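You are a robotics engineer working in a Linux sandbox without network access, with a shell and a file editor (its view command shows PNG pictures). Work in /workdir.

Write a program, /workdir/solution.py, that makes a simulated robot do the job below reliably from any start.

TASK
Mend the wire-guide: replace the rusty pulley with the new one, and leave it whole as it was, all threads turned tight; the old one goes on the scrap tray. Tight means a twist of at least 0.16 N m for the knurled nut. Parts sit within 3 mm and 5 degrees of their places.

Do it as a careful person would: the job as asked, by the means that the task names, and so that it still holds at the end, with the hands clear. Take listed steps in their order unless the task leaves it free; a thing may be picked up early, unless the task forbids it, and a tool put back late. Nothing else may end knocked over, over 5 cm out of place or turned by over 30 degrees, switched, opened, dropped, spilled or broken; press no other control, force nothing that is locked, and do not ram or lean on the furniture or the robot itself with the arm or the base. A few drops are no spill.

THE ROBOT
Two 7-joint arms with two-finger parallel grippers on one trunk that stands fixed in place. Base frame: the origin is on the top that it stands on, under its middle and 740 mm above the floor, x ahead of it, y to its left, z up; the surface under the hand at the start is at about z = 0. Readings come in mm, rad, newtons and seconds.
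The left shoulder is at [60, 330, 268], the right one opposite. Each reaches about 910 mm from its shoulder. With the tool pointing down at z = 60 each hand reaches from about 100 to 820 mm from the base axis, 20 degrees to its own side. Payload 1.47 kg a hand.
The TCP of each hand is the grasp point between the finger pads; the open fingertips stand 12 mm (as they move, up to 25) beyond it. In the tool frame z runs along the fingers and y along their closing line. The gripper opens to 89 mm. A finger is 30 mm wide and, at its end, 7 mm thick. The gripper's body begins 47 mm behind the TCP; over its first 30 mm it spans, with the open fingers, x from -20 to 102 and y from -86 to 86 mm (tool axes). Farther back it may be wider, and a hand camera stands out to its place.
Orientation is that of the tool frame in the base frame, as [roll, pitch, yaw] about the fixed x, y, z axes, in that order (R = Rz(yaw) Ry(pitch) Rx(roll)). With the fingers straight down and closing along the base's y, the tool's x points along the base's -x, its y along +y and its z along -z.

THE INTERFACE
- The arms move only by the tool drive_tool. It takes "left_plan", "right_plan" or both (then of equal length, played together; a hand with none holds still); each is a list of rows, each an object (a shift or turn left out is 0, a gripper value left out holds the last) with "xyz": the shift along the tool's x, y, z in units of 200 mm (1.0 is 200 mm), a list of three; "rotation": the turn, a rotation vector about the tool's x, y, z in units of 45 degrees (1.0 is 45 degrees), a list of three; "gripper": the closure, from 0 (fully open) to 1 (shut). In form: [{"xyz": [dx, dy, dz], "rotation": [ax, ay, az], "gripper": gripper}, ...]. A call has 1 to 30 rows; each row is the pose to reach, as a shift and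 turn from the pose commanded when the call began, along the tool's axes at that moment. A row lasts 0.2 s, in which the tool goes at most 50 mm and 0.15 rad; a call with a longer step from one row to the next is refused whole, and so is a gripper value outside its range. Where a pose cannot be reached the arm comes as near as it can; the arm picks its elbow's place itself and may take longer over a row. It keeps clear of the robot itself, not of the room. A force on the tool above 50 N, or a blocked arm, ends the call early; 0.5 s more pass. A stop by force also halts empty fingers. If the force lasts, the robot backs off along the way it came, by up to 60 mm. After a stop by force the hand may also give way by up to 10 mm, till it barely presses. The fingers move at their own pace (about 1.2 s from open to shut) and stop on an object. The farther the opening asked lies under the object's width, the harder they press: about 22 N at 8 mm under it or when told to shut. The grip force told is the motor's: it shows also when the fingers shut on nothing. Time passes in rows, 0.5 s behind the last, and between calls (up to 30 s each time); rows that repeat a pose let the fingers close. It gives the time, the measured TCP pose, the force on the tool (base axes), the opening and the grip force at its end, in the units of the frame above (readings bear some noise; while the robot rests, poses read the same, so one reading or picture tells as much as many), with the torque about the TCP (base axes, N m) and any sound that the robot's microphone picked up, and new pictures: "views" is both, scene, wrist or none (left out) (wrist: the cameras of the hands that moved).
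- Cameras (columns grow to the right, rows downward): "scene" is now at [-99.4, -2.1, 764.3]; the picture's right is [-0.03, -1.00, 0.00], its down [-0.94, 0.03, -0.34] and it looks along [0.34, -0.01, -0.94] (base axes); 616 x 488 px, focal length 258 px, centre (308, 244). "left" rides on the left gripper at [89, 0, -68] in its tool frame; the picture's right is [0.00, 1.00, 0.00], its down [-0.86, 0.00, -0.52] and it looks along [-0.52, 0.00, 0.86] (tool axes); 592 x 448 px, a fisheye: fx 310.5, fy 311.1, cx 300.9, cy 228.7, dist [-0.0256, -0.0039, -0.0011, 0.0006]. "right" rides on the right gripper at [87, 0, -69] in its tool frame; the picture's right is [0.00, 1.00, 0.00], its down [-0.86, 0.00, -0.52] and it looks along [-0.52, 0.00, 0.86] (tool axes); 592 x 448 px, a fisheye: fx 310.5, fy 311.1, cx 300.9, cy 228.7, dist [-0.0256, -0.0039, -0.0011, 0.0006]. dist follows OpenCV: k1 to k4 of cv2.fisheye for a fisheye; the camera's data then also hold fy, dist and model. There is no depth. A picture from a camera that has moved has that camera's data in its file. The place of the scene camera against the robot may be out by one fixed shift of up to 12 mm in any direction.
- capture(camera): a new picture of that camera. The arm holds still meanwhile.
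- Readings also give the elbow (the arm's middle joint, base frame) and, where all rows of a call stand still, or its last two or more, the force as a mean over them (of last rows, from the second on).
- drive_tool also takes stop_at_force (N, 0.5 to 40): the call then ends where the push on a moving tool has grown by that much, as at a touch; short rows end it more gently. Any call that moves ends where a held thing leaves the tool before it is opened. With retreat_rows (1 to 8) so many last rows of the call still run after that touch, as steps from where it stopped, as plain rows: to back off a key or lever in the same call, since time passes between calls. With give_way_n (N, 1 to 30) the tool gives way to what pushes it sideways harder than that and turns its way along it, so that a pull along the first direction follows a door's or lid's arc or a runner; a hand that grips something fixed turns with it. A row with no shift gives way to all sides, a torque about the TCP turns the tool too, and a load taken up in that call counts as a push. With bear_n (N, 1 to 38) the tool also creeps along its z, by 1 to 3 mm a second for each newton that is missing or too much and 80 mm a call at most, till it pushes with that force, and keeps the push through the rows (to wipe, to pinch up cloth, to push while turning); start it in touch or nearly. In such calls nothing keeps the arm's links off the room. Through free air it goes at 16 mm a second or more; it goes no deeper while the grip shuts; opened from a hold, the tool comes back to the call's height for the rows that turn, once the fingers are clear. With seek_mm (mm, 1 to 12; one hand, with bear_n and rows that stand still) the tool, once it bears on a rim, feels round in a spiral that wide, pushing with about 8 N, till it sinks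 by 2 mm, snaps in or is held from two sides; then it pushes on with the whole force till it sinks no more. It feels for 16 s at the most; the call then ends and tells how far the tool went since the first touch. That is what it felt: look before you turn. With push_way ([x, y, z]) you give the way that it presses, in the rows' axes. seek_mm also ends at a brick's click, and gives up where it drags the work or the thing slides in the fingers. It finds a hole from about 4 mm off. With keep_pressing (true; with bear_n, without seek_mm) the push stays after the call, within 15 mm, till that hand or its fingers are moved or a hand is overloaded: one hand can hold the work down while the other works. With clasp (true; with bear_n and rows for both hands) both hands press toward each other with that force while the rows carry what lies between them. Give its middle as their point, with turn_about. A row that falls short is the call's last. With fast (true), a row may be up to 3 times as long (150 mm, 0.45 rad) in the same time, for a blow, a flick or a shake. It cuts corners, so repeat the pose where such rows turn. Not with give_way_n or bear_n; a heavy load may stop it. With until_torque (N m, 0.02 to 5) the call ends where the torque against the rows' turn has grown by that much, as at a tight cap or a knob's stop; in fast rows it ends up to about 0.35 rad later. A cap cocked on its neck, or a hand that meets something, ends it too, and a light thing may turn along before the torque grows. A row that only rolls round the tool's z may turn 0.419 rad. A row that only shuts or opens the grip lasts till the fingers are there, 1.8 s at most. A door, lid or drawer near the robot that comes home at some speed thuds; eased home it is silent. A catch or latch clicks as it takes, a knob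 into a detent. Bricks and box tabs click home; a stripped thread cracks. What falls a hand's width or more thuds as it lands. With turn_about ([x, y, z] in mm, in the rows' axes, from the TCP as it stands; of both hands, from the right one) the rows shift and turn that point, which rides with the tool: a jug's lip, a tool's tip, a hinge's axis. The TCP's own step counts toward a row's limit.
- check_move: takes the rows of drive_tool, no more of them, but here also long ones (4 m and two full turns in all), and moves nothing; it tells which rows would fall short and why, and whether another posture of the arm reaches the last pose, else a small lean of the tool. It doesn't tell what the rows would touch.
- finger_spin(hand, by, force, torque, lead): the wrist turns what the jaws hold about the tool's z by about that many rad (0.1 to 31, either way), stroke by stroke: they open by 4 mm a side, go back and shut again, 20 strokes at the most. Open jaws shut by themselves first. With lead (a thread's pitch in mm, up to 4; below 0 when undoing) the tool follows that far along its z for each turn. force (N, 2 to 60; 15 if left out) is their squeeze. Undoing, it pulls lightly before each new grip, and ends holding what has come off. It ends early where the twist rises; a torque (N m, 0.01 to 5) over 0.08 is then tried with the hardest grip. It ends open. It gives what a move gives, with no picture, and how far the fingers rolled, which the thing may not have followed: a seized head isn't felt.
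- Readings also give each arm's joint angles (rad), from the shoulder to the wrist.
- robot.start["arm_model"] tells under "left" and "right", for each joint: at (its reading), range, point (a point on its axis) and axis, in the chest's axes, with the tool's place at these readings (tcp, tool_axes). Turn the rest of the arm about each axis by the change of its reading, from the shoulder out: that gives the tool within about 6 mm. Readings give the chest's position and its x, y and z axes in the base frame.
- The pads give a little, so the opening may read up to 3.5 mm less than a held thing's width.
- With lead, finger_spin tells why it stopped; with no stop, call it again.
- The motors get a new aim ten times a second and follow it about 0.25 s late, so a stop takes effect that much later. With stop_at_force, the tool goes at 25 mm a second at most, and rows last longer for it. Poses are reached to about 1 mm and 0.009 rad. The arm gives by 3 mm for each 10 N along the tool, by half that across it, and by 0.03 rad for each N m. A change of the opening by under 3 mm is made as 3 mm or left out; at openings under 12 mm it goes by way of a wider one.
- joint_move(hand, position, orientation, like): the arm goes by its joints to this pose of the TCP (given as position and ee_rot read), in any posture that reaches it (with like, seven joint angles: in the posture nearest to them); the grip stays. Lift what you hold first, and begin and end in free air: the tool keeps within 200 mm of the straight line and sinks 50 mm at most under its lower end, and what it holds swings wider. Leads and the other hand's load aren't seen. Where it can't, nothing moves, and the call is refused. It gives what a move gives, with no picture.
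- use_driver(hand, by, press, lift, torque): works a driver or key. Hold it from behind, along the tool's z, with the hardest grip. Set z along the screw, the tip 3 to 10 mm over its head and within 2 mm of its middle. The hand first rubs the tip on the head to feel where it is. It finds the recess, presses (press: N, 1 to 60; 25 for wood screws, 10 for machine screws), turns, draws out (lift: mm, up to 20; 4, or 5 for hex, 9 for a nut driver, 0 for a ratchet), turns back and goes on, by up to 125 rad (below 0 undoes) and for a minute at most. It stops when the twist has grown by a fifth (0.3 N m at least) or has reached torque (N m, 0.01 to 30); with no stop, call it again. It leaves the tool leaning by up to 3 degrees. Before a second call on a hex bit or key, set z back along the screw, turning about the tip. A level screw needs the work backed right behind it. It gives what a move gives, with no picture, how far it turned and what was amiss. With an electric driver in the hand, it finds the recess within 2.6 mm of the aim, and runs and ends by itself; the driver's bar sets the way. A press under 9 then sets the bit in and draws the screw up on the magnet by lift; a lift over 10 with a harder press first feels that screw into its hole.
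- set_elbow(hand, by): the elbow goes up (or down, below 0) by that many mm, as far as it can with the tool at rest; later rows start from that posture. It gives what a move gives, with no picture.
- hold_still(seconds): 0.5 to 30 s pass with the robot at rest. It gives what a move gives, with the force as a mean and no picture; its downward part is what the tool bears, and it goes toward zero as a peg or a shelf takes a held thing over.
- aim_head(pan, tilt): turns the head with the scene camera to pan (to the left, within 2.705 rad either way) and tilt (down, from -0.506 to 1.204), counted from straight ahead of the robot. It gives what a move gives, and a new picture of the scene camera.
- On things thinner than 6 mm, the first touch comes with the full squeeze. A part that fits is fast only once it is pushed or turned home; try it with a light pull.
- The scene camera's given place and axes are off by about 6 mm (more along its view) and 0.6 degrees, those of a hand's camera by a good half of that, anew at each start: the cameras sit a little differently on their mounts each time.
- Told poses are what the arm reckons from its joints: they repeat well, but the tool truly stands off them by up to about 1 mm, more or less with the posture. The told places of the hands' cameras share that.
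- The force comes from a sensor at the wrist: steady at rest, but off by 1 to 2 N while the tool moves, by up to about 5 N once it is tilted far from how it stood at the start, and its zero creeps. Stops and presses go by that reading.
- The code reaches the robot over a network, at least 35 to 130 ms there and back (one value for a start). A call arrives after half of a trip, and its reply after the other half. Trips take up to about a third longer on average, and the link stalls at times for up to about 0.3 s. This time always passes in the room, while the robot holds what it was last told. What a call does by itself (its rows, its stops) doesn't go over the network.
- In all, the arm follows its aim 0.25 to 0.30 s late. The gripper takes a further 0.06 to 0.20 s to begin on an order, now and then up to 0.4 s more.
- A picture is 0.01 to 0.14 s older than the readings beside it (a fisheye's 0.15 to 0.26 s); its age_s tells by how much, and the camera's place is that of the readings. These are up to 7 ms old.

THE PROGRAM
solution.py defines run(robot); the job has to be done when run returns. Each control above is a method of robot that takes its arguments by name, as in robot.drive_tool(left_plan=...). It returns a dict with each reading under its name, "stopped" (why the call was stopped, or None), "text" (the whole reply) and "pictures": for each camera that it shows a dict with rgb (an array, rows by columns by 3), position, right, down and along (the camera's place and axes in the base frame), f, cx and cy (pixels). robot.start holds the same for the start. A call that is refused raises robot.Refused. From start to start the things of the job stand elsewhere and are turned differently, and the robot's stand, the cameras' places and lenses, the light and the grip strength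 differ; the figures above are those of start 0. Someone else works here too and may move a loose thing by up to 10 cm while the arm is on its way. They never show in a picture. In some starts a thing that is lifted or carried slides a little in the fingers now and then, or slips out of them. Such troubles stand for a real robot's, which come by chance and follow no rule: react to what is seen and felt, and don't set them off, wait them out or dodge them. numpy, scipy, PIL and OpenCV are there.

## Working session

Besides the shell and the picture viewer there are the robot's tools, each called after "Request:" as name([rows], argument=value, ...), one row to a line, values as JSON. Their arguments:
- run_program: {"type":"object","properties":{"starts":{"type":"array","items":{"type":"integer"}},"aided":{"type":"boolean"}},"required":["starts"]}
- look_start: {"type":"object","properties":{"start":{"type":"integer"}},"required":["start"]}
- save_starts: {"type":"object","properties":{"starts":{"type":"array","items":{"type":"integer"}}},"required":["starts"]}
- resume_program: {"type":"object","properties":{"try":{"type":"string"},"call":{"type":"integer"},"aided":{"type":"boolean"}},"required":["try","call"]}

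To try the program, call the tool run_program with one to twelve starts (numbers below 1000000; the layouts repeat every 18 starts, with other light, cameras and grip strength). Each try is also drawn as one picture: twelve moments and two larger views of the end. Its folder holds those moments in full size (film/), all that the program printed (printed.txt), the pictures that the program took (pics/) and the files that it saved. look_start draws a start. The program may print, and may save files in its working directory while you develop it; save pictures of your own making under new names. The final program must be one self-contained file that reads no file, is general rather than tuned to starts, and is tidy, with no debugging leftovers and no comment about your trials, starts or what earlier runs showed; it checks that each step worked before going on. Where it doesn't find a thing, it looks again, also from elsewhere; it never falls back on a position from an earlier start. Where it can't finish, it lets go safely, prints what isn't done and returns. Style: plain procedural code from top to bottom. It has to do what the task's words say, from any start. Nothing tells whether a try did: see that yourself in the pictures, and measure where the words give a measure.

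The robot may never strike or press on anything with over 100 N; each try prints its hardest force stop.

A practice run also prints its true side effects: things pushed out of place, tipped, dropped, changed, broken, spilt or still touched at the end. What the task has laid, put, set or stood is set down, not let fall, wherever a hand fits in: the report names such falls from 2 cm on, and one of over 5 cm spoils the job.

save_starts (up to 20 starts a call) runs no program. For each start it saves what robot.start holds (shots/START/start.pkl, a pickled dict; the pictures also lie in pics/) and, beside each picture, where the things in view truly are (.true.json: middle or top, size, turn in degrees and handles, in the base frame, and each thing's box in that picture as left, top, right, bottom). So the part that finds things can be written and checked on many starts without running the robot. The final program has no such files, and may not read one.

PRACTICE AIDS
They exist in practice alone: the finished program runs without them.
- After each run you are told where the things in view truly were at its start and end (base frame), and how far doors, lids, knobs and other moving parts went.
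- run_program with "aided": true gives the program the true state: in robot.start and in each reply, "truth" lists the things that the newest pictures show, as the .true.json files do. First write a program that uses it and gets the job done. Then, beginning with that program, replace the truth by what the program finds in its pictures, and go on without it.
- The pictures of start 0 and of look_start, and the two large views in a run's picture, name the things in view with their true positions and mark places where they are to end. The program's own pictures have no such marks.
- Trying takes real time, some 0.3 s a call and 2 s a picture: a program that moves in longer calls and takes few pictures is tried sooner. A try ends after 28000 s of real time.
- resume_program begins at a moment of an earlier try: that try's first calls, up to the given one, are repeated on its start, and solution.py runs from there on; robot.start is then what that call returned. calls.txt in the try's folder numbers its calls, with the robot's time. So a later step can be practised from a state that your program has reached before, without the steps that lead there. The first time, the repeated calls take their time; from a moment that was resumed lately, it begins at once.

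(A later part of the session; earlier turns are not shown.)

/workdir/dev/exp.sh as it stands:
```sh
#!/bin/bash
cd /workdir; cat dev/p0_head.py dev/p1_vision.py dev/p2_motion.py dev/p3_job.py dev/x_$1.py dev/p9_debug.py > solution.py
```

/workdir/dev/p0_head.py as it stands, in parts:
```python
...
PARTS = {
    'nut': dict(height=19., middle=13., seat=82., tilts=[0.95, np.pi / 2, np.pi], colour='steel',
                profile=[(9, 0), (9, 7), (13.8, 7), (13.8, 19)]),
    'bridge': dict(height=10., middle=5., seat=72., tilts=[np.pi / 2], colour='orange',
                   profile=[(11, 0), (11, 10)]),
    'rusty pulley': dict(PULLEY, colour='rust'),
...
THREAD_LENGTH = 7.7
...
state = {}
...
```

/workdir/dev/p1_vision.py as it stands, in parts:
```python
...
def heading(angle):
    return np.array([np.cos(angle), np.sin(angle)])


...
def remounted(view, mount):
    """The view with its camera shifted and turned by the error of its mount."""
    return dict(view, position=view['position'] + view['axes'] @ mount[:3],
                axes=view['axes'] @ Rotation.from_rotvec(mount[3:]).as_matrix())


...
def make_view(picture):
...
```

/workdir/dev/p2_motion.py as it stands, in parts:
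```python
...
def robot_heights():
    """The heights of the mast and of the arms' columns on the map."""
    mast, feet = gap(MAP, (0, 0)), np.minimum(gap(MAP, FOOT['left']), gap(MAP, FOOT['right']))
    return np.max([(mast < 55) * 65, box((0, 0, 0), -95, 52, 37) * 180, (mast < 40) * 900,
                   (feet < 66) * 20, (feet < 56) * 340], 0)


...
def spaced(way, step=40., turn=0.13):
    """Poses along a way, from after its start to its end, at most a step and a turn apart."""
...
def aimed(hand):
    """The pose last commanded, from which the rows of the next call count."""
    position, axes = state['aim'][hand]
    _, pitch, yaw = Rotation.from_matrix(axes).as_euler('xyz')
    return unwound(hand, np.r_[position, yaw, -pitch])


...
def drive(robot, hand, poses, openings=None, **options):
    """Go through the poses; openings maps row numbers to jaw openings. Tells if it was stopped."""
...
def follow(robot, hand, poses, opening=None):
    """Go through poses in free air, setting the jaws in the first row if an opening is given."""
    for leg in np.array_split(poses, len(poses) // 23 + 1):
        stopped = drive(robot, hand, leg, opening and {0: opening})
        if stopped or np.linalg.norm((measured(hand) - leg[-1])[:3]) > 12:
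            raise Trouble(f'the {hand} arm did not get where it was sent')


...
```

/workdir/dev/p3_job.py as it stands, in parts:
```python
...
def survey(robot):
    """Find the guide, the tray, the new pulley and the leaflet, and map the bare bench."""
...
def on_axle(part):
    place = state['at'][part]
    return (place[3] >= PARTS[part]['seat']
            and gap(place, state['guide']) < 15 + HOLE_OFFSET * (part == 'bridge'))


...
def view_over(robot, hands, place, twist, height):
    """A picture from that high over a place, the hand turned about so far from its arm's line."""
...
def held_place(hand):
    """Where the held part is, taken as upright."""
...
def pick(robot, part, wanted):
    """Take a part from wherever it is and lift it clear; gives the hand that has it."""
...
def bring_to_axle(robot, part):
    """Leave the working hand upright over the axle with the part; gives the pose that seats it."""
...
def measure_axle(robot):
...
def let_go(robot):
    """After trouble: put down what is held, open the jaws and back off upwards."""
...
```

```bash
cd /workdir; cat > dev/x_drops.py <<'E'


import pickle as _p, copy as _c
_data = []
_last = {}
_NAME = {'nut': 'knurled nut', 'bridge': 'pulley bridge', 'rusty pulley': 'rusty pulley', 'new pulley': 'new pulley'}
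def look(robot, hand):
    if not state['held']: robot.hold_still(seconds=0.5)
    r = robot.capture(camera=hand); _last.update(pic=r['pictures'][hand], truth=r.get('truth', []), hand=hand)
    return remounted(make_view(r['pictures'][hand]), state['mount'].get(hand, np.zeros(6)))

def drop(robot, hand, part, rng):
    a = rng.uniform(-2.4, 2.4) if rng.uniform() < 0.4 else rng.uniform(-1.2, 1.6)
    start = aimed(hand); start[2] += 112 - held_place(hand)[3]
    follow(robot, hand, spaced([aimed(hand), start]))
    d = rng.uniform(12, 55)
    end = start + np.r_[d * heading(a), 0, 0, 0]
    state['at'][part] = np.r_[held_place(hand)[:3], PARTS[part]['seat'] + THREAD_LENGTH * (part == 'nut'), 0]; state['at'][part][:2] += (d + 30) * heading(a)
    state['held'] = None; state['lost'].add(part)
    drive(robot, hand, [start + (end - start) * 0.5, end, end + (end - start) / d * 10], {2: state['grip']['width'] + 14})

def run(robot):
    state.clear()
    state.update(reply=robot.start, aim={}, mount={}, at={}, held=None, active=None, leaflet=None, lost=set(), askew=set(), robot=robot_heights())
    rng = np.random.default_rng(int(abs(robot.start['pictures']['left']['rgb'].sum())))
    survey(robot); measure_axle(robot); w = state['worker']
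    for part in PARTS:
        for n in range(3):
            try:
                if on_axle(part): pick(robot, part, w)
                else: bring_to_axle(robot, part)
                drop(robot, w, part, rng)
            except Trouble as e:
                if part not in state['lost']: let_go(robot); continue
            case = dict(part=part, views=[], truth=None); _data.append(case)
            def keep(kind):
                case['views'].append((kind, _last['hand'], _last['pic']))
                for t in _last['truth']:
                    if t['name'] == _NAME[part]: case['truth'] = t
            try:
                for twist in (0, -1.8, 1.8):
                    if view_over(robot, [w], np.r_[state['at'][part][:3], 0, 0], twist, 170): keep('far')
                t = case['truth']
                for twist in (0, rng.uniform(-2, -0.7), rng.uniform(0.7, 2)) if t else ():
                    if view_over(robot, [w], np.r_[t['centre'][:2], 0, max(t['foot_top_z'][0], 0), 0], twist, 60): keep('near')
            except Trouble as e: pass
            case['state'] = _c.deepcopy({k: v for k, v in state.items() if k not in ('reply', 'robot', 'bare', 'clutter')})
            _p.dump(_data, open('drops.pkl', 'wb'))
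            t = case['truth']
            if not t: break
            state['at'][part] = np.r_[t['centre'][:2], np.radians(t['yaw']), t['foot_top_z'][0], 0]; state['lost'].discard(part)
            if t['tilt'] % (360 if part == 'nut' else 180) or t['centre'][2] > 20 or 'pulley' in part: break
E
dev/exp.sh drops
```

```text
(no output)
```

Request:
run_program(starts=[18,19,20,21,22,23,24,25,26,27,28,29], aided=true)

```text
start 18: the program ran to its end; ended at 562 s after 527 calls; force stops 0; side effects: wh worn was dropped, not set down; picture: runs/020_start18/film.png
truly, at the start (base frame, mm): new pulley middle [74.0, 225.0, 7.0], turned 178.0 degrees; pulley bridge middle [170.0, 44.0, 77.0], turned -90.0 degrees; knurled nut middle [170.0, 70.0, 92.0], turned -90.0 degrees; rusty pulley middle [170.0, 70.0, 65.0], turned -90.0 degrees; scrap tray middle [203.0, -198.0, 14.0], turned -145.0 degrees; leaflet middle [474.0, 82.0, 133.0], turned -86.0 degrees; clamp strap middle [420.0, -370.0, 6.0], turned -93.0 degrees; guide wheel carton middle [545.0, 500.0, 25.0], turned -82.0 degrees
truly, at the end (base frame, mm): pulley spacer middle [170.0, 70.0, 52.0], turned -90.0 degrees; new pulley middle [149.0, 42.0, 53.0], turned -155.0 degrees; pulley bridge middle [64.0, 8.0, 5.0], turned 107.0 degrees; knurled nut middle [274.0, 76.0, 14.0], turned 144.0 degrees; rusty pulley middle [229.0, 241.0, 7.0], turned 109.0 degrees; scrap tray middle [203.0, -198.0, 14.0], turned -145.0 degrees; leaflet middle [475.0, 83.0, 133.0], turned -86.0 degrees
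calls 527 t 560.4 cpu 22 elbow 484.1 fmax 6

start 19: the program ran to its end; ended at 346 s after 338 calls; force stops 0; side effects: wh worn was dropped, not set down; picture: runs/020_start19/film.png
truly, at the start (base frame, mm): new pulley middle [459.0, -135.0, 7.0], turned -164.0 degrees; pulley bridge middle [380.0, 6.0, 77.0], turned 90.0 degrees; knurled nut middle [380.0, -20.0, 92.0], turned 90.0 degrees; rusty pulley middle [380.0, -20.0, 65.0], turned 90.0 degrees; scrap tray middle [399.0, 328.0, 14.0], turned -130.0 degrees; leaflet middle [203.0, -9.0, 133.0], turned 93.0 degrees
truly, at the end (base frame, mm): 
calls 338 t 344.7 cpu 14 elbow 406.0 fmax 5

start 20: the program ran to its end; ended at 318 s after 320 calls; force stops 0; side effects: wh worn was dropped, not set down; picture: runs/020_start20/film.png
truly, at the start (base frame, mm): new pulley middle [197.0, 252.0, 7.0], turned 9.0 degrees; pulley bridge middle [120.0, 44.0, 77.0], turned -90.0 degrees; knurled nut middle [120.0, 70.0, 92.0], turned -90.0 degrees; rusty pulley middle [120.0, 70.0, 65.0], turned -90.0 degrees; scrap tray middle [177.0, -170.0, 14.0], turned 121.0 degrees; leaflet middle [407.0, 115.0, 133.0], turned -99.0 degrees; guide wheel carton middle [495.0, 500.0, 25.0], turned -82.0 degrees
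truly, at the end (base frame, mm): 
calls 320 t 316.9 cpu 14 elbow 443.0 fmax 10

start 21: the program ran to its end; ended at 379 s after 535 calls; force stops 0; side effects: wh worn was dropped, not set down; picture: runs/020_start21/film.png
truly, at the start (base frame, mm): new pulley middle [59.0, 136.0, 7.0], turned -135.0 degrees; pulley bridge middle [170.0, 144.0, 77.0], turned -90.0 degrees; knurled nut middle [170.0, 170.0, 92.0], turned -90.0 degrees; rusty pulley middle [170.0, 170.0, 65.0], turned -90.0 degrees; scrap tray middle [301.0, -88.0, 14.0], turned -49.0 degrees; leaflet middle [376.0, 244.0, 133.0], turned -88.0 degrees; guide wheel carton middle [545.0, 600.0, 25.0], turned -82.0 degrees; clamp strap middle [420.0, -270.0, 6.0], turned -93.0 degrees
truly, at the end (base frame, mm): pulley spacer middle [170.0, 170.0, 52.0], turned -90.0 degrees; new pulley middle [230.0, 307.0, 7.0], turned 55.0 degrees; pulley bridge middle [102.0, 130.0, 12.0], turned -124.0 degrees; knurled nut middle [171.0, 297.0, 14.0], turned 157.0 degrees; rusty pulley middle [268.0, 132.0, 7.0], turned -43.0 degrees; scrap tray middle [301.0, -88.0, 14.0], turned -49.0 degrees; leaflet middle [383.0, 246.0, 133.0], turned -87.0 degrees; guide wheel carton middle [545.0, 600.0, 25.0], turned -82.0 degrees
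calls 535 t 377.4 cpu 17 elbow 409.0 fmax 3

start 22: the program ran to its end; ended at 447 s after 585 calls; force stops 0; side effects: none; picture: runs/020_start22/film.png
truly, at the start (base frame, mm): new pulley middle [91.0, 210.0, 7.0], turned -124.0 degrees; pulley bridge middle [170.0, -56.0, 77.0], turned -90.0 degrees; knurled nut middle [170.0, -30.0, 92.0], turned -90.0 degrees; rusty pulley middle [170.0, -30.0, 65.0], turned -90.0 degrees; scrap tray middle [269.0, -331.0, 14.0], turned 11.0 degrees; leaflet middle [418.0, 15.0, 133.0], turned -94.0 degrees; clamp strap middle [420.0, -470.0, 6.0], turned -93.0 degrees
truly, at the end (base frame, mm): pulley spacer middle [170.0, -30.0, 52.0], turned -89.0 degrees; new pulley middle [302.0, 20.0, 7.0], turned -62.0 degrees; pulley bridge middle [276.0, -40.0, 5.0], turned -39.0 degrees; knurled nut middle [286.0, -14.0, 12.0], turned -38.0 degrees; rusty pulley middle [292.0, -52.0, 17.0], turned -99.0 degrees; scrap tray middle [269.0, -331.0, 14.0], turned 11.0 degrees; leaflet middle [422.0, 15.0, 133.0], turned -94.0 degrees
calls 585 t 445.9 cpu 18 elbow 494.0 fmax 10

start 23: the program ran to its end; ended at 488 s after 535 calls; force stops 0; side effects: none; picture: runs/020_start23/film.png
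truly, at the start (base frame, mm): new pulley middle [261.0, 227.0, 7.0], turned 148.0 degrees; pulley bridge middle [170.0, 44.0, 77.0], turned -90.0 degrees; knurled nut middle [170.0, 70.0, 92.0], turned -90.0 degrees; rusty pulley middle [170.0, 70.0, 65.0], turned -90.0 degrees; scrap tray middle [193.0, -172.0, 14.0], turned 36.0 degrees; leaflet middle [441.0, 74.0, 133.0], turned -97.0 degrees; guide wheel carton middle [545.0, 500.0, 25.0], turned -82.0 degrees; clamp strap middle [420.0, -370.0, 6.0], turned -93.0 degrees
truly, at the end (base frame, mm): pulley spacer middle [170.0, 70.0, 52.0], turned -87.0 degrees; new pulley middle [235.0, 68.0, 11.0], turned -31.0 degrees; pulley bridge middle [295.0, 16.0, 5.0], turned -65.0 degrees; knurled nut middle [329.0, 227.0, 14.0], turned -133.0 degrees; rusty pulley middle [261.0, 10.0, 7.0], turned -153.0 degrees; scrap tray middle [193.0, -172.0, 14.0], turned 36.0 degrees; leaflet middle [449.0, 74.0, 133.0], turned -97.0 degrees
calls 535 t 487.1 cpu 20 elbow 459.1 fmax 3

start 24: the program ran to its end; ended at 565 s after 606 calls; force stops 0; side effects: none; picture: runs/020_start24/film.png
truly, at the start (base frame, mm): new pulley middle [224.0, 117.0, 7.0], turned 76.0 degrees; pulley bridge middle [170.0, 44.0, 77.0], turned -90.0 degrees; knurled nut middle [170.0, 70.0, 92.0], turned -90.0 degrees; rusty pulley middle [170.0, 70.0, 65.0], turned -90.0 degrees; scrap tray middle [50.0, -144.0, 14.0], turned 85.0 degrees; leaflet middle [475.0, 116.0, 133.0], turned -85.0 degrees; guide wheel carton middle [545.0, 500.0, 25.0], turned -82.0 degrees; leaflet middle [751.0, -330.0, 133.0], turned 90.0 degrees
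truly, at the end (base frame, mm): 
calls 606 t 563.9 cpu 23 elbow 484.9 fmax 4

start 25: the program ran to its end; ended at 499 s after 461 calls; force stops 0; side effects: wh worn was dropped, not set down; picture: runs/020_start25/film.png
truly, at the start (base frame, mm): new pulley middle [135.0, 166.0, 7.0], turned 85.0 degrees; pulley bridge middle [170.0, 44.0, 77.0], turned -90.0 degrees; knurled nut middle [170.0, 70.0, 92.0], turned -90.0 degrees; rusty pulley middle [170.0, 70.0, 65.0], turned -90.0 degrees; scrap tray middle [75.0, -155.0, 14.0], turned -110.0 degrees; leaflet middle [431.0, 184.0, 133.0], turned -98.0 degrees; guide wheel carton middle [545.0, 500.0, 25.0], turned -82.0 degrees
truly, at the end (base frame, mm): pulley spacer middle [170.0, 70.0, 52.0], turned -29.0 degrees; new pulley middle [137.0, 166.0, 7.0], turned 92.0 degrees; pulley bridge middle [289.0, 83.0, 5.0], turned 78.0 degrees; knurled nut middle [308.0, -126.0, 10.0], turned -7.0 degrees; rusty pulley middle [231.0, 187.0, 7.0], turned 123.0 degrees; scrap tray middle [75.0, -155.0, 14.0], turned -110.0 degrees; leaflet middle [434.0, 184.0, 133.0], turned -97.0 degrees
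calls 461 t 498.2 cpu 20 elbow 446.0 fmax 7

start 26: the program ran to its end; ended at 426 s after 492 calls; force stops 0; side effects: wh worn was dropped, not set down; picture: runs/020_start26/film.png
truly, at the start (base frame, mm): new pulley middle [274.0, 150.0, 7.0], turned 87.0 degrees; pulley bridge middle [170.0, 144.0, 77.0], turned -90.0 degrees; knurled nut middle [170.0, 170.0, 92.0], turned -90.0 degrees; rusty pulley middle [170.0, 170.0, 65.0], turned -90.0 degrees; scrap tray middle [164.0, -157.0, 14.0], turned 7.0 degrees; leaflet middle [474.0, 164.0, 133.0], turned -80.0 degrees; guide wheel carton middle [545.0, 600.0, 25.0], turned -82.0 degrees
truly, at the end (base frame, mm): 
calls 492 t 426.5 cpu 18 elbow 411.0 fmax 5

start 27: the program ran to its end; ended at 405 s after 496 calls; force stops 0; side effects: wh wheel on the floor; wh worn was dropped, not set down; picture: runs/020_start27/film.png
truly, at the start (base frame, mm): new pulley middle [100.0, 128.0, 7.0], turned 11.0 degrees; pulley bridge middle [170.0, 144.0, 77.0], turned -90.0 degrees; knurled nut middle [170.0, 170.0, 92.0], turned -90.0 degrees; rusty pulley middle [170.0, 170.0, 65.0], turned -90.0 degrees; scrap tray middle [136.0, -108.0, 14.0], turned 32.0 degrees; leaflet middle [458.0, 63.0, 133.0], turned -93.0 degrees; guide wheel carton middle [545.0, 600.0, 25.0], turned -82.0 degrees; clamp strap middle [420.0, -270.0, 6.0], turned -93.0 degrees
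truly, at the end (base frame, mm): 
calls 496 t 403.8 cpu 17 elbow 436.0 fmax 3

start 28: the program ran to its end; ended at 571 s after 665 calls; force stops 0; side effects: wh worn was dropped, not set down; picture: runs/020_start28/film.png
truly, at the start (base frame, mm): new pulley middle [240.0, 132.0, 7.0], turned 145.0 degrees; pulley bridge middle [170.0, 44.0, 77.0], turned -90.0 degrees; knurled nut middle [170.0, 70.0, 92.0], turned -90.0 degrees; rusty pulley middle [170.0, 70.0, 65.0], turned -90.0 degrees; scrap tray middle [296.0, -255.0, 14.0], turned 92.0 degrees; leaflet middle [455.0, 57.0, 133.0], turned -91.0 degrees; guide wheel carton middle [545.0, 500.0, 25.0], turned -82.0 degrees
truly, at the end (base frame, mm): pulley spacer middle [170.0, 70.0, 52.0], turned -90.0 degrees; new pulley middle [234.0, 174.0, 7.0], turned -75.0 degrees; pulley bridge middle [299.0, 29.0, 5.0], turned -179.0 degrees; knurled nut middle [314.0, 280.0, 12.0], turned -152.0 degrees; rusty pulley middle [346.0, 19.0, 12.0], turned -92.0 degrees; scrap tray middle [296.0, -255.0, 14.0], turned 92.0 degrees; leaflet middle [463.0, 57.0, 133.0], turned -91.0 degrees
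calls 665 t 570.3 cpu 20 elbow 420.0 fmax 7

start 29: the program ran to its end; ended at 506 s after 604 calls; force stops 0; side effects: wh worn was dropped, not set down; picture: runs/020_start29/film.png
truly, at the start (base frame, mm): new pulley middle [121.0, 221.0, 7.0], turned 171.0 degrees; pulley bridge middle [170.0, 44.0, 77.0], turned -90.0 degrees; knurled nut middle [170.0, 70.0, 92.0], turned -90.0 degrees; rusty pulley middle [170.0, 70.0, 65.0], turned -90.0 degrees; scrap tray middle [282.0, -186.0, 14.0], turned 130.0 degrees; leaflet middle [414.0, 153.0, 133.0], turned -103.0 degrees; guide wheel carton middle [545.0, 500.0, 25.0], turned -82.0 degrees
truly, at the end (base frame, mm): pulley spacer middle [170.0, 70.0, 52.0], turned -90.0 degrees; new pulley middle [172.0, 107.0, 53.0], turned -163.0 degrees; pulley bridge middle [293.0, 50.0, 11.0], turned 80.0 degrees; knurled nut middle [237.0, 151.0, 12.0], turned 35.0 degrees; rusty pulley middle [262.0, 76.0, 7.0], turned -99.0 degrees; scrap tray middle [282.0, -186.0, 14.0], turned 130.0 degrees; leaflet middle [423.0, 153.0, 133.0], turned -102.0 degrees
calls 604 t 504.6 cpu 21 elbow 444.0 fmax 6
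```

```bash
cd /workdir && ls dev && wc -l dev/p*.py && cat dev/build.sh && cat dev/p0_head.py dev/p1_vision.py
```

```text
base.py
build.sh
ed.py
exp.sh
lg.sh
lib.py
mont.py
old015
p0_head.py
p1_vision.py
p2_motion.py
p3_job.py
p9_debug.py
pic.sh
t_close.py
t_survey.py
vis.py
x_drops.py
x_keepout.py
   61 dev/p0_head.py
  294 dev/p1_vision.py
  354 dev/p2_motion.py
  633 dev/p3_job.py
   60 dev/p9_debug.py
 1402 total
#!/bin/sh
# build.sh [final]
cd /workdir
cat dev/p0_head.py dev/p1_vision.py dev/p2_motion.py dev/p3_job.py > solution.py
[ "$1" = final ] || cat dev/p9_debug.py >> solution.py
python3 -c "import solution" && wc -l solution.py
"""Mend the wire-guide: swap its rusty pulley for the new one and tighten the nut again.

Lengths are in mm, angles in rad, places in the base frame. A hand pose is the array
(x, y, z, yaw, lean): yaw is the direction of the hand's camera side, and lean tips the
hand about its closing line (above 0 the camera side rises). A part's place is the array
(x, y, yaw, foot, tilt): x and y are those of its middle, foot is the height of its lowest
point, and tilt is how far it has rolled over about the line of its yaw.
"""
import cv2
import numpy as np
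from scipy.optimize import least_squares
from scipy.spatial.transform import Rotation

# The robot.
SIDE = {'left': -1, 'right': 1}
OTHER = {'left': 'right', 'right': 'left'}
FOOT = {'left': np.array([60., 330.]), 'right': np.array([60., -330.])}
FULL_OPENING = 88.8
SLACK = 12.
HIGH = 390.
LEANS = np.arange(-4, 9) * 0.15
YAWS = np.arange(24) * np.pi / 12
UP = np.array([0., 0., 1., 0., 0.])

# The parts. Height and middle: of the top and of the gripped middle, over the part's foot.
# Seat: the foot's height on the axle. Profile: (radius, height) from the foot up.
# Tilts: those in which the part can come to rest, and look different, when it topples.
PULLEY = dict(height=14., middle=7., seat=58., tilts=[np.pi / 2],
              profile=[(6.7, 0), (6.7, 2.5), (21, 2.5), (21, 11.5), (6.7, 11.5), (6.7, 14)])
PARTS = {
    'nut': dict(height=19., middle=13., seat=82., tilts=[0.95, np.pi / 2, np.pi], colour='steel',
                profile=[(9, 0), (9, 7), (13.8, 7), (13.8, 19)]),
    'bridge': dict(height=10., middle=5., seat=72., tilts=[np.pi / 2], colour='orange',
                   profile=[(11, 0), (11, 10)]),
    'rusty pulley': dict(PULLEY, colour='rust'),
    'new pulley': dict(PULLEY, colour='blue'),
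}
NUT_WIDTH = 27.6
GUIDE_TOP = 46.
AXLE_TOP = 94.5
HOLE_OFFSET = 26.
PITCH = 1.25
THREAD_LENGTH = 7.7
TIGHT = 0.16
TRAY = dict(half_width=55., half_length=65., rim=28., floor=4.)
LEAFLET = dict(half_width=210., depth=193., height=265., run=140.)

# The least score of a match that counts as a sighting.
SEEN = 0.4

# The map of the bench: the (x, y) of each of its cells.
MAP_CELL = 3.
MAP = np.dstack(np.meshgrid(np.arange(-250, 800, MAP_CELL), np.arange(-900, 900, MAP_CELL)))

state = {}


class Trouble(Exception):
    """A step did not work."""


# ---------------------------------------------------------------- geometry and pictures

def wrap(angle):
    return (angle + np.pi) % (2 * np.pi) - np.pi


def heading(angle):
    return np.array([np.cos(angle), np.sin(angle)])


def turned(points, angle):
    c, s = heading(angle)
    return np.asarray(points, float) @ np.array([[c, s], [-s, c]])


def at_height(points, z):
    points = np.asarray(points, float)
    return np.concatenate([points, np.full(points.shape[:-1] + (1,), float(z))], -1)


def square_grid(centre, count, cell):
    steps = np.arange(-count, count + 1) * cell
    return np.dstack(np.meshgrid(steps, steps)) + np.asarray(centre)[:2]


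def project(view, points):
    """Pixels of base-frame points in a fisheye picture."""
    local = (points - view['position']) @ view['axes']
    off_axis = np.maximum(np.hypot(local[..., 0], local[..., 1]), 1e-9)
    angle = np.minimum(np.arctan2(off_axis, local[..., 2]), 1.5)
    bent = angle * np.polyval(np.r_[view['dist'][::-1], 1.], angle ** 2)
    return view['centre'] + view['focal'] * local[..., :2] * (bent / off_axis)[..., None]


def sample(view, layer, points):
    """The values of a picture-sized layer at a grid of base-frame points."""
    pixels = project(view, points).astype(np.float32)
    return cv2.remap(layer, pixels, None, cv2.INTER_LINEAR)


def remounted(view, mount):
    """The view with its camera shifted and turned by the error of its mount."""
    return dict(view, position=view['position'] + view['axes'] @ mount[:3],
                axes=view['axes'] @ Rotation.from_rotvec(mount[3:]).as_matrix())


def wood_colour(red, blue, light):
    """The commonest warm colour of a picture: that of the bench, whatever the camera's cast."""
    likely = (light > 3.3) & (np.hypot(red - 0.18, blue + 0.23) < 0.3)
    weights = likely * np.exp(5 * np.minimum(red - blue, 0.35))
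    counts, reds, blues = np.histogram2d(red.ravel(), blue.ravel(), 65, [(-0.65, 0.65)] * 2,
                                         weights=weights.ravel())
    row, column = np.unravel_index(cv2.GaussianBlur(counts, (0, 0), 1.5).argmax(), counts.shape)
    wood = reds[row], blues[column]
    for reach in (0.12, 0.1):
        near = np.hypot(red - wood[0], blue - wood[1]) < reach
        wood = [np.median(layer[near]) for layer in (red, blue, light)]
    return wood


def colour_masks(rgb):
    """Sort pixels by colour, measured against the wood so that a colour cast cancels."""
    logs = np.log(cv2.GaussianBlur(rgb.astype(np.float32), (0, 0), 0.9) + 6)
    red, blue, light = logs[..., 0] - logs[..., 1], logs[..., 2] - logs[..., 1], logs[..., 1]
    wood = wood_colour(red, blue, light)
    red, blue, light = red - wood[0], blue - wood[1], light - wood[2]
    masks = dict(
        wood=(np.hypot(red, 0.75 * blue) < 0.1) & (light > -1.),
        green=(red < -0.3) & (blue < 0.35),
        paper=(np.hypot(red + 0.17, blue - 0.2) < 0.1) & (light > -0.05),
        steel=(np.hypot(red + 0.2, blue - 0.24) < 0.14) & (light > -0.7),
        blue=(blue - red > 0.6) & (blue > 0.33),
        orange=(red > 0.15) & (blue < 0.14 - 0.3 * red),
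        red=(red > 0.12) & (blue > 0.14 - 0.3 * red),
        rust=(red > -0.08) & (red < 0.5) & (red + blue > 0.08) & (blue > -0.2))
    return {name: mask.astype(np.float32) for name, mask in masks.items()}


def make_view(picture):
    return dict(colour_masks(picture['rgb']),
                image=np.sqrt(picture['rgb'].astype(np.float32) + 10),
                position=np.array(picture['position'], float),
                axes=np.array([picture['right'], picture['down'], picture['along']]).T,
                centre=np.array([picture['cx'], picture['cy']]),
                focal=np.array([picture['f'], picture['fy']]),
                dist=np.array(picture['dist']))


# ---------------------------------------------------------------- finding things

def circle(radius, x=0.):
    """Rows of (x, y, direction of the normal) round a circle."""
    angles = np.linspace(0, 2 * np.pi, int(40 + 8 * radius), endpoint=False)
    return np.c_[x + radius * np.cos(angles), radius * np.sin(angles), angles]


def polygon(corners):
    """Rows of (x, y, direction of the normal) round a polygon."""
    corners, rows = np.array(corners, float), []
    for start, end in zip(corners, np.roll(corners, -1, 0)):
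        points = np.linspace(start, end, int(1.5 * np.linalg.norm(end - start)), endpoint=False)
        rows.append(at_height(points, np.arctan2(end[0] - start[0], start[1] - end[1])))
    return np.vstack(rows)


def rectangle(a, b):
    return polygon([(a, b), (-a, b), (-a, -b), (a, -b)])


def outline(part, radius):
    """The rim of a part where its profile has that radius, which is half the bridge's width."""
    if part != 'bridge':
        return circle(radius)
    half = np.array([(22, 0), (27, 5), (27, -5), (22, 0)]) + radius * np.c_[[1] * 4, [-1, -1, 1, 1]]
    return polygon(np.vstack([half, -half]))


def part_axes(place):
    return Rotation.from_euler('xz', [place[4], place[2]]).as_matrix()


def extent(part, directions):
    """How far a part reaches from its middle, along directions that are given in its own axes."""
    size = PARTS[part]
    rims = [at_height(outline(part, radius)[:, :2], height - size['middle'])
            for radius, height in size['profile']]
    return (directions @ np.vstack(rims).T).max(-1)


def middle_of(part, place):
    return np.r_[place[:2], place[3] + extent(part, -part_axes(place)[2])]


def top_face(part):
    """The edges on top of a part, their depths under its top, and points that have its colour."""
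    if part == 'nut':
        return np.vstack([circle(13.5), circle(4.3)]), 0., circle(8.8)
    if part == 'bridge':
        holes = [circle(4.6, HOLE_OFFSET), circle(4.6, -HOLE_OFFSET)]
        return np.vstack([outline(part, 10.5)] + holes), 0., rectangle(32, 8)
    rings = np.vstack([circle(20.5), circle(10.7), circle(6.7), circle(4.3)])
    depths = np.interp(np.hypot(*rings[:, :2].T), (6.7, 10.7, 20.5), (0, 1.6, 2.5))
    return rings, depths, circle(8.8 if part == 'new pulley' else 17.5)


def correlate(layer, points, weights, radius, cell):
    """The weighted mean of a layer over a pattern of points, for every place of the pattern."""
    kernel = np.zeros((2 * radius + 1, 2 * radius + 1), np.float32)
    column, row = np.round(points / cell).astype(int).T + radius
    np.add.at(kernel, (row, column), weights / len(points))
    return cv2.matchTemplate(layer, kernel, cv2.TM_CCORR)


def edge_field(view, points, cell):
    """Edge directions (cosine and sine of twice the angle) in a plane, whatever their contrast."""
    middle = points[points.shape[0] // 2, points.shape[1] // 2]
    pixel = max(np.linalg.norm(middle - view['position']) / view['focal'][0] / cell, 1.)
    image = cv2.GaussianBlur(sample(view, view['image'], points), (0, 0), 0.7 * pixel)
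    dy, dx = np.gradient(image, axis=(0, 1))
    power = (dx * dx + dy * dy).sum(-1)
    size = 2 * int(round(1.5 * pixel)) + 1
    scale = cv2.dilate(power, np.ones((size, size), np.uint8)) + np.float32(0.03 / pixel ** 2)
    scale = np.sqrt(scale * power) + np.float32(1e-9)
    return (dx * dx - dy * dy).sum(-1) / scale, (2 * dx * dy).sum(-1) / scale


def best_of(scores, yaws, centre, cell):
    """The highest of a stack of score maps, and its (x, y, yaw)."""
    scores = np.array(scores)
    turn, row, column = np.unravel_index(scores.argmax(), scores.shape)
    place = np.asarray(centre)[:2] + (np.array([column, row]) - scores.shape[1] // 2) * cell
    return float(scores.max()), np.r_[place, yaws[turn]]


def match_part(view, part, centre, top, reach, cell, yaws):
    edges, depths, paint = top_face(part)
    slant = (view['position'][:2] - centre[:2]) / (view['position'][2] - top)
    parallax = np.outer(depths, slant)
    radius = int((np.hypot(*edges[:, :2].T).max() + abs(parallax).max()) / cell) + 2
    points = at_height(square_grid(centre, int(reach / cell) + radius, cell), top)
    cosine, sine = edge_field(view, points, cell)
    colour = colour_at(view, PARTS[part]['colour'], points)
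    scores = []
    for yaw in yaws:
        pattern, normals = turned(edges[:, :2], yaw) + parallax, 2 * (edges[:, 2] + yaw)
        shape = (correlate(cosine, pattern, np.cos(normals), radius, cell)
                 + correlate(sine, pattern, np.sin(normals), radius, cell))
        share = correlate(colour, turned(paint[:, :2], yaw), 1., radius, cell)
        scores.append(shape * np.minimum(2 * share, 1))
    return best_of(scores, yaws, centre, cell)


def find_part(view, part, centre, top, reach):
    """Score (0 to 1) and (x, y, yaw) of the best match of a part whose top is at that height."""
    rough, fine = [0.], np.zeros(1)
    if part == 'bridge':
        rough, fine = np.arange(0, np.pi, 0.05), np.arange(-6, 7) * 0.007
    _, pose = match_part(view, part, centre, top, reach, 1., rough)
    return match_part(view, part, pose, top, 2., 0.2, pose[2] + fine)


def find_tray(views, centre, reach):
    """Score and (x, y, yaw) of the red rectangle that has bare bench round it."""
    cell, a, b = 3., TRAY['half_width'], TRAY['half_length']
    radius = int(np.hypot(a + 8, b + 8) / cell) + 2
    points = at_height(square_grid(centre, int(reach / cell) + radius, cell), TRAY['rim'])
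    red = sum(colour_at(view, 'red', points) for view in views)
    bare = sum(sample(view, view['wood'] + view['green'], points) for view in views)
    vote = (red - bare) / np.maximum(red + bare, 1)
    inside = np.vstack([rectangle(a - inset, b - inset) for inset in (3, 7, 30)])[:, :2]
    outside = np.vstack([rectangle(a + gap, b + gap) for gap in (4, 8)])[:, :2]
    yaws = np.arange(0, np.pi, 0.06)
    scores = [0.65 * correlate(vote, turned(inside, yaw), 1., radius, cell)
              - 0.35 * correlate(vote, turned(outside, yaw), 1., radius, cell) for yaw in yaws]
    return best_of(scores, yaws, centre, cell)


def find_guide(views):
    """Score and (x, y, yaw) of the axle; the yaw points from it along the bridge."""
    nut, bridge = PARTS['nut'], PARTS['bridge']
    top = bridge['seat'] + bridge['height']
    votes = sum(colour_at(view, 'orange', at_height(MAP, top)) for view in views)
    votes = cv2.GaussianBlur(votes, (0, 0), 9 / MAP_CELL)
    best = (0., None)
    for _ in range(5):
        peak = MAP[np.unravel_index(votes.argmax(), votes.shape)]
        votes[np.linalg.norm(MAP - peak, axis=-1) < 50] = 0
        for view in sorted(views, key=lambda v: np.linalg.norm(v['position'][:2] - peak))[:3]:
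            bar_score, bar = find_part(view, 'bridge', peak, top, 30)
            for yaw in (bar[2], bar[2] + np.pi):
                axle = bar[:2] - HOLE_OFFSET * heading(yaw)
                score, pose = find_part(view, 'nut', axle, top + nut['height'], 4)
                if min(score, bar_score) > best[0]:
                    best = (min(score, bar_score), np.r_[pose[:2], wrap(yaw)])
    return best


def sheet_points(pose, across, up):
    """Points on the leaflet's sheet; its pose is its foot line's middle and the way it leans."""
    across, up = np.broadcast_arrays(across, up)
    flat = turned(np.stack([up * LEAFLET['run'], across * LEAFLET['half_width']], -1), pose[2])
    return np.concatenate([flat + pose[:2], (up * LEAFLET['height'])[..., None]], -1)


def find_leaflet(views):
    """Score and pose of the leaning sheet: paper inside its outline in all views, none outside."""
    def papery(points):
        paper = sum(sample(view, view['paper'], points) for view in views)
        bare = sum(sample(view, view['wood'] + view['green'], points) for view in views)
        return (paper - 2 * bare) / (paper + 2 * bare + 0.5)

    def best_sheet(centre, reach, cell, yaws):
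        radius = int(290 / cell)
        grid = square_grid(centre, int(reach / cell) + radius, cell)
        across = np.r_[np.linspace(-0.95, 0.95, 20), -1.05, 1.05]
        scores = 0
        for up, inner, outer in ((-0.04, -0.8, 0), (0.04, 1, -3), (0.35, 1, -3), (0.65, 1, -3),
                                 (0.96, 1, -3), (1.05, -0.8, 0)):
            layer = papery(at_height(grid, up * LEAFLET['height']))
            weights = np.r_[np.full(20, inner), outer, outer]
            lines = [sheet_points(np.array([0, 0, yaw]), across, up)[:, :2] for yaw in yaws]
            scores = scores + np.array([correlate(layer, line, weights, radius, cell)
                                        for line in lines]) / 6
        return best_of(scores, yaws, centre, cell)

    _, pose = best_sheet((300, 0), 500, 10., np.arange(0, 2 * np.pi, 0.07))
    score, pose = best_sheet(pose, 20, 3., pose[2] + np.arange(-5, 6) * 0.015)
    return score, refit_leaflet(views, pose)


def refit_leaflet(views, pose):
    """The leaflet's pose with its foot line set on the border of wood and paper, if that shows."""
    trials = [pose + np.r_[shift * heading(pose[2]), turn]
              for shift in np.arange(-30, 31, 1.5) for turn in np.arange(-15, 16) * 0.008]
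    lines = np.array([sheet_points(trial, np.linspace(-0.9, 0.9, 40), 0) for trial in trials])
    steps = np.outer((1.5, 4, 8), np.r_[heading(pose[2]), 0])
    votes = sum((sample(view, view['wood'], lines - step)
                 * sample(view, view['paper'], lines + step)).mean(1)
                for view in views for step in steps)
    return trials[votes.argmax()] if votes.max() > 0.8 else pose


def colour_at(view, colour, points):
    """Whether points show a colour, leaving out the leaflet, whose drawings look like the parts."""
    values = sample(view, view[colour], points)
    if state['leaflet'] is None:
        return values
    foot, corner, top = sheet_points(state['leaflet'], [0, 1, 0], [0, 0, 1])
    to_sheet = np.linalg.inv([corner - foot, top - foot, np.cross(corner - foot, top - foot)])
    eye, spots = (view['position'] - foot) @ to_sheet, (points - foot) @ to_sheet
    crossing = eye + (spots - eye) * abs(eye[2]) / (abs(eye[2]) + abs(spots[..., 2:]))
    return values * ((eye[2] * spots[..., 2] > 0) | (abs(crossing[..., :2]).max(-1) > 1))
```

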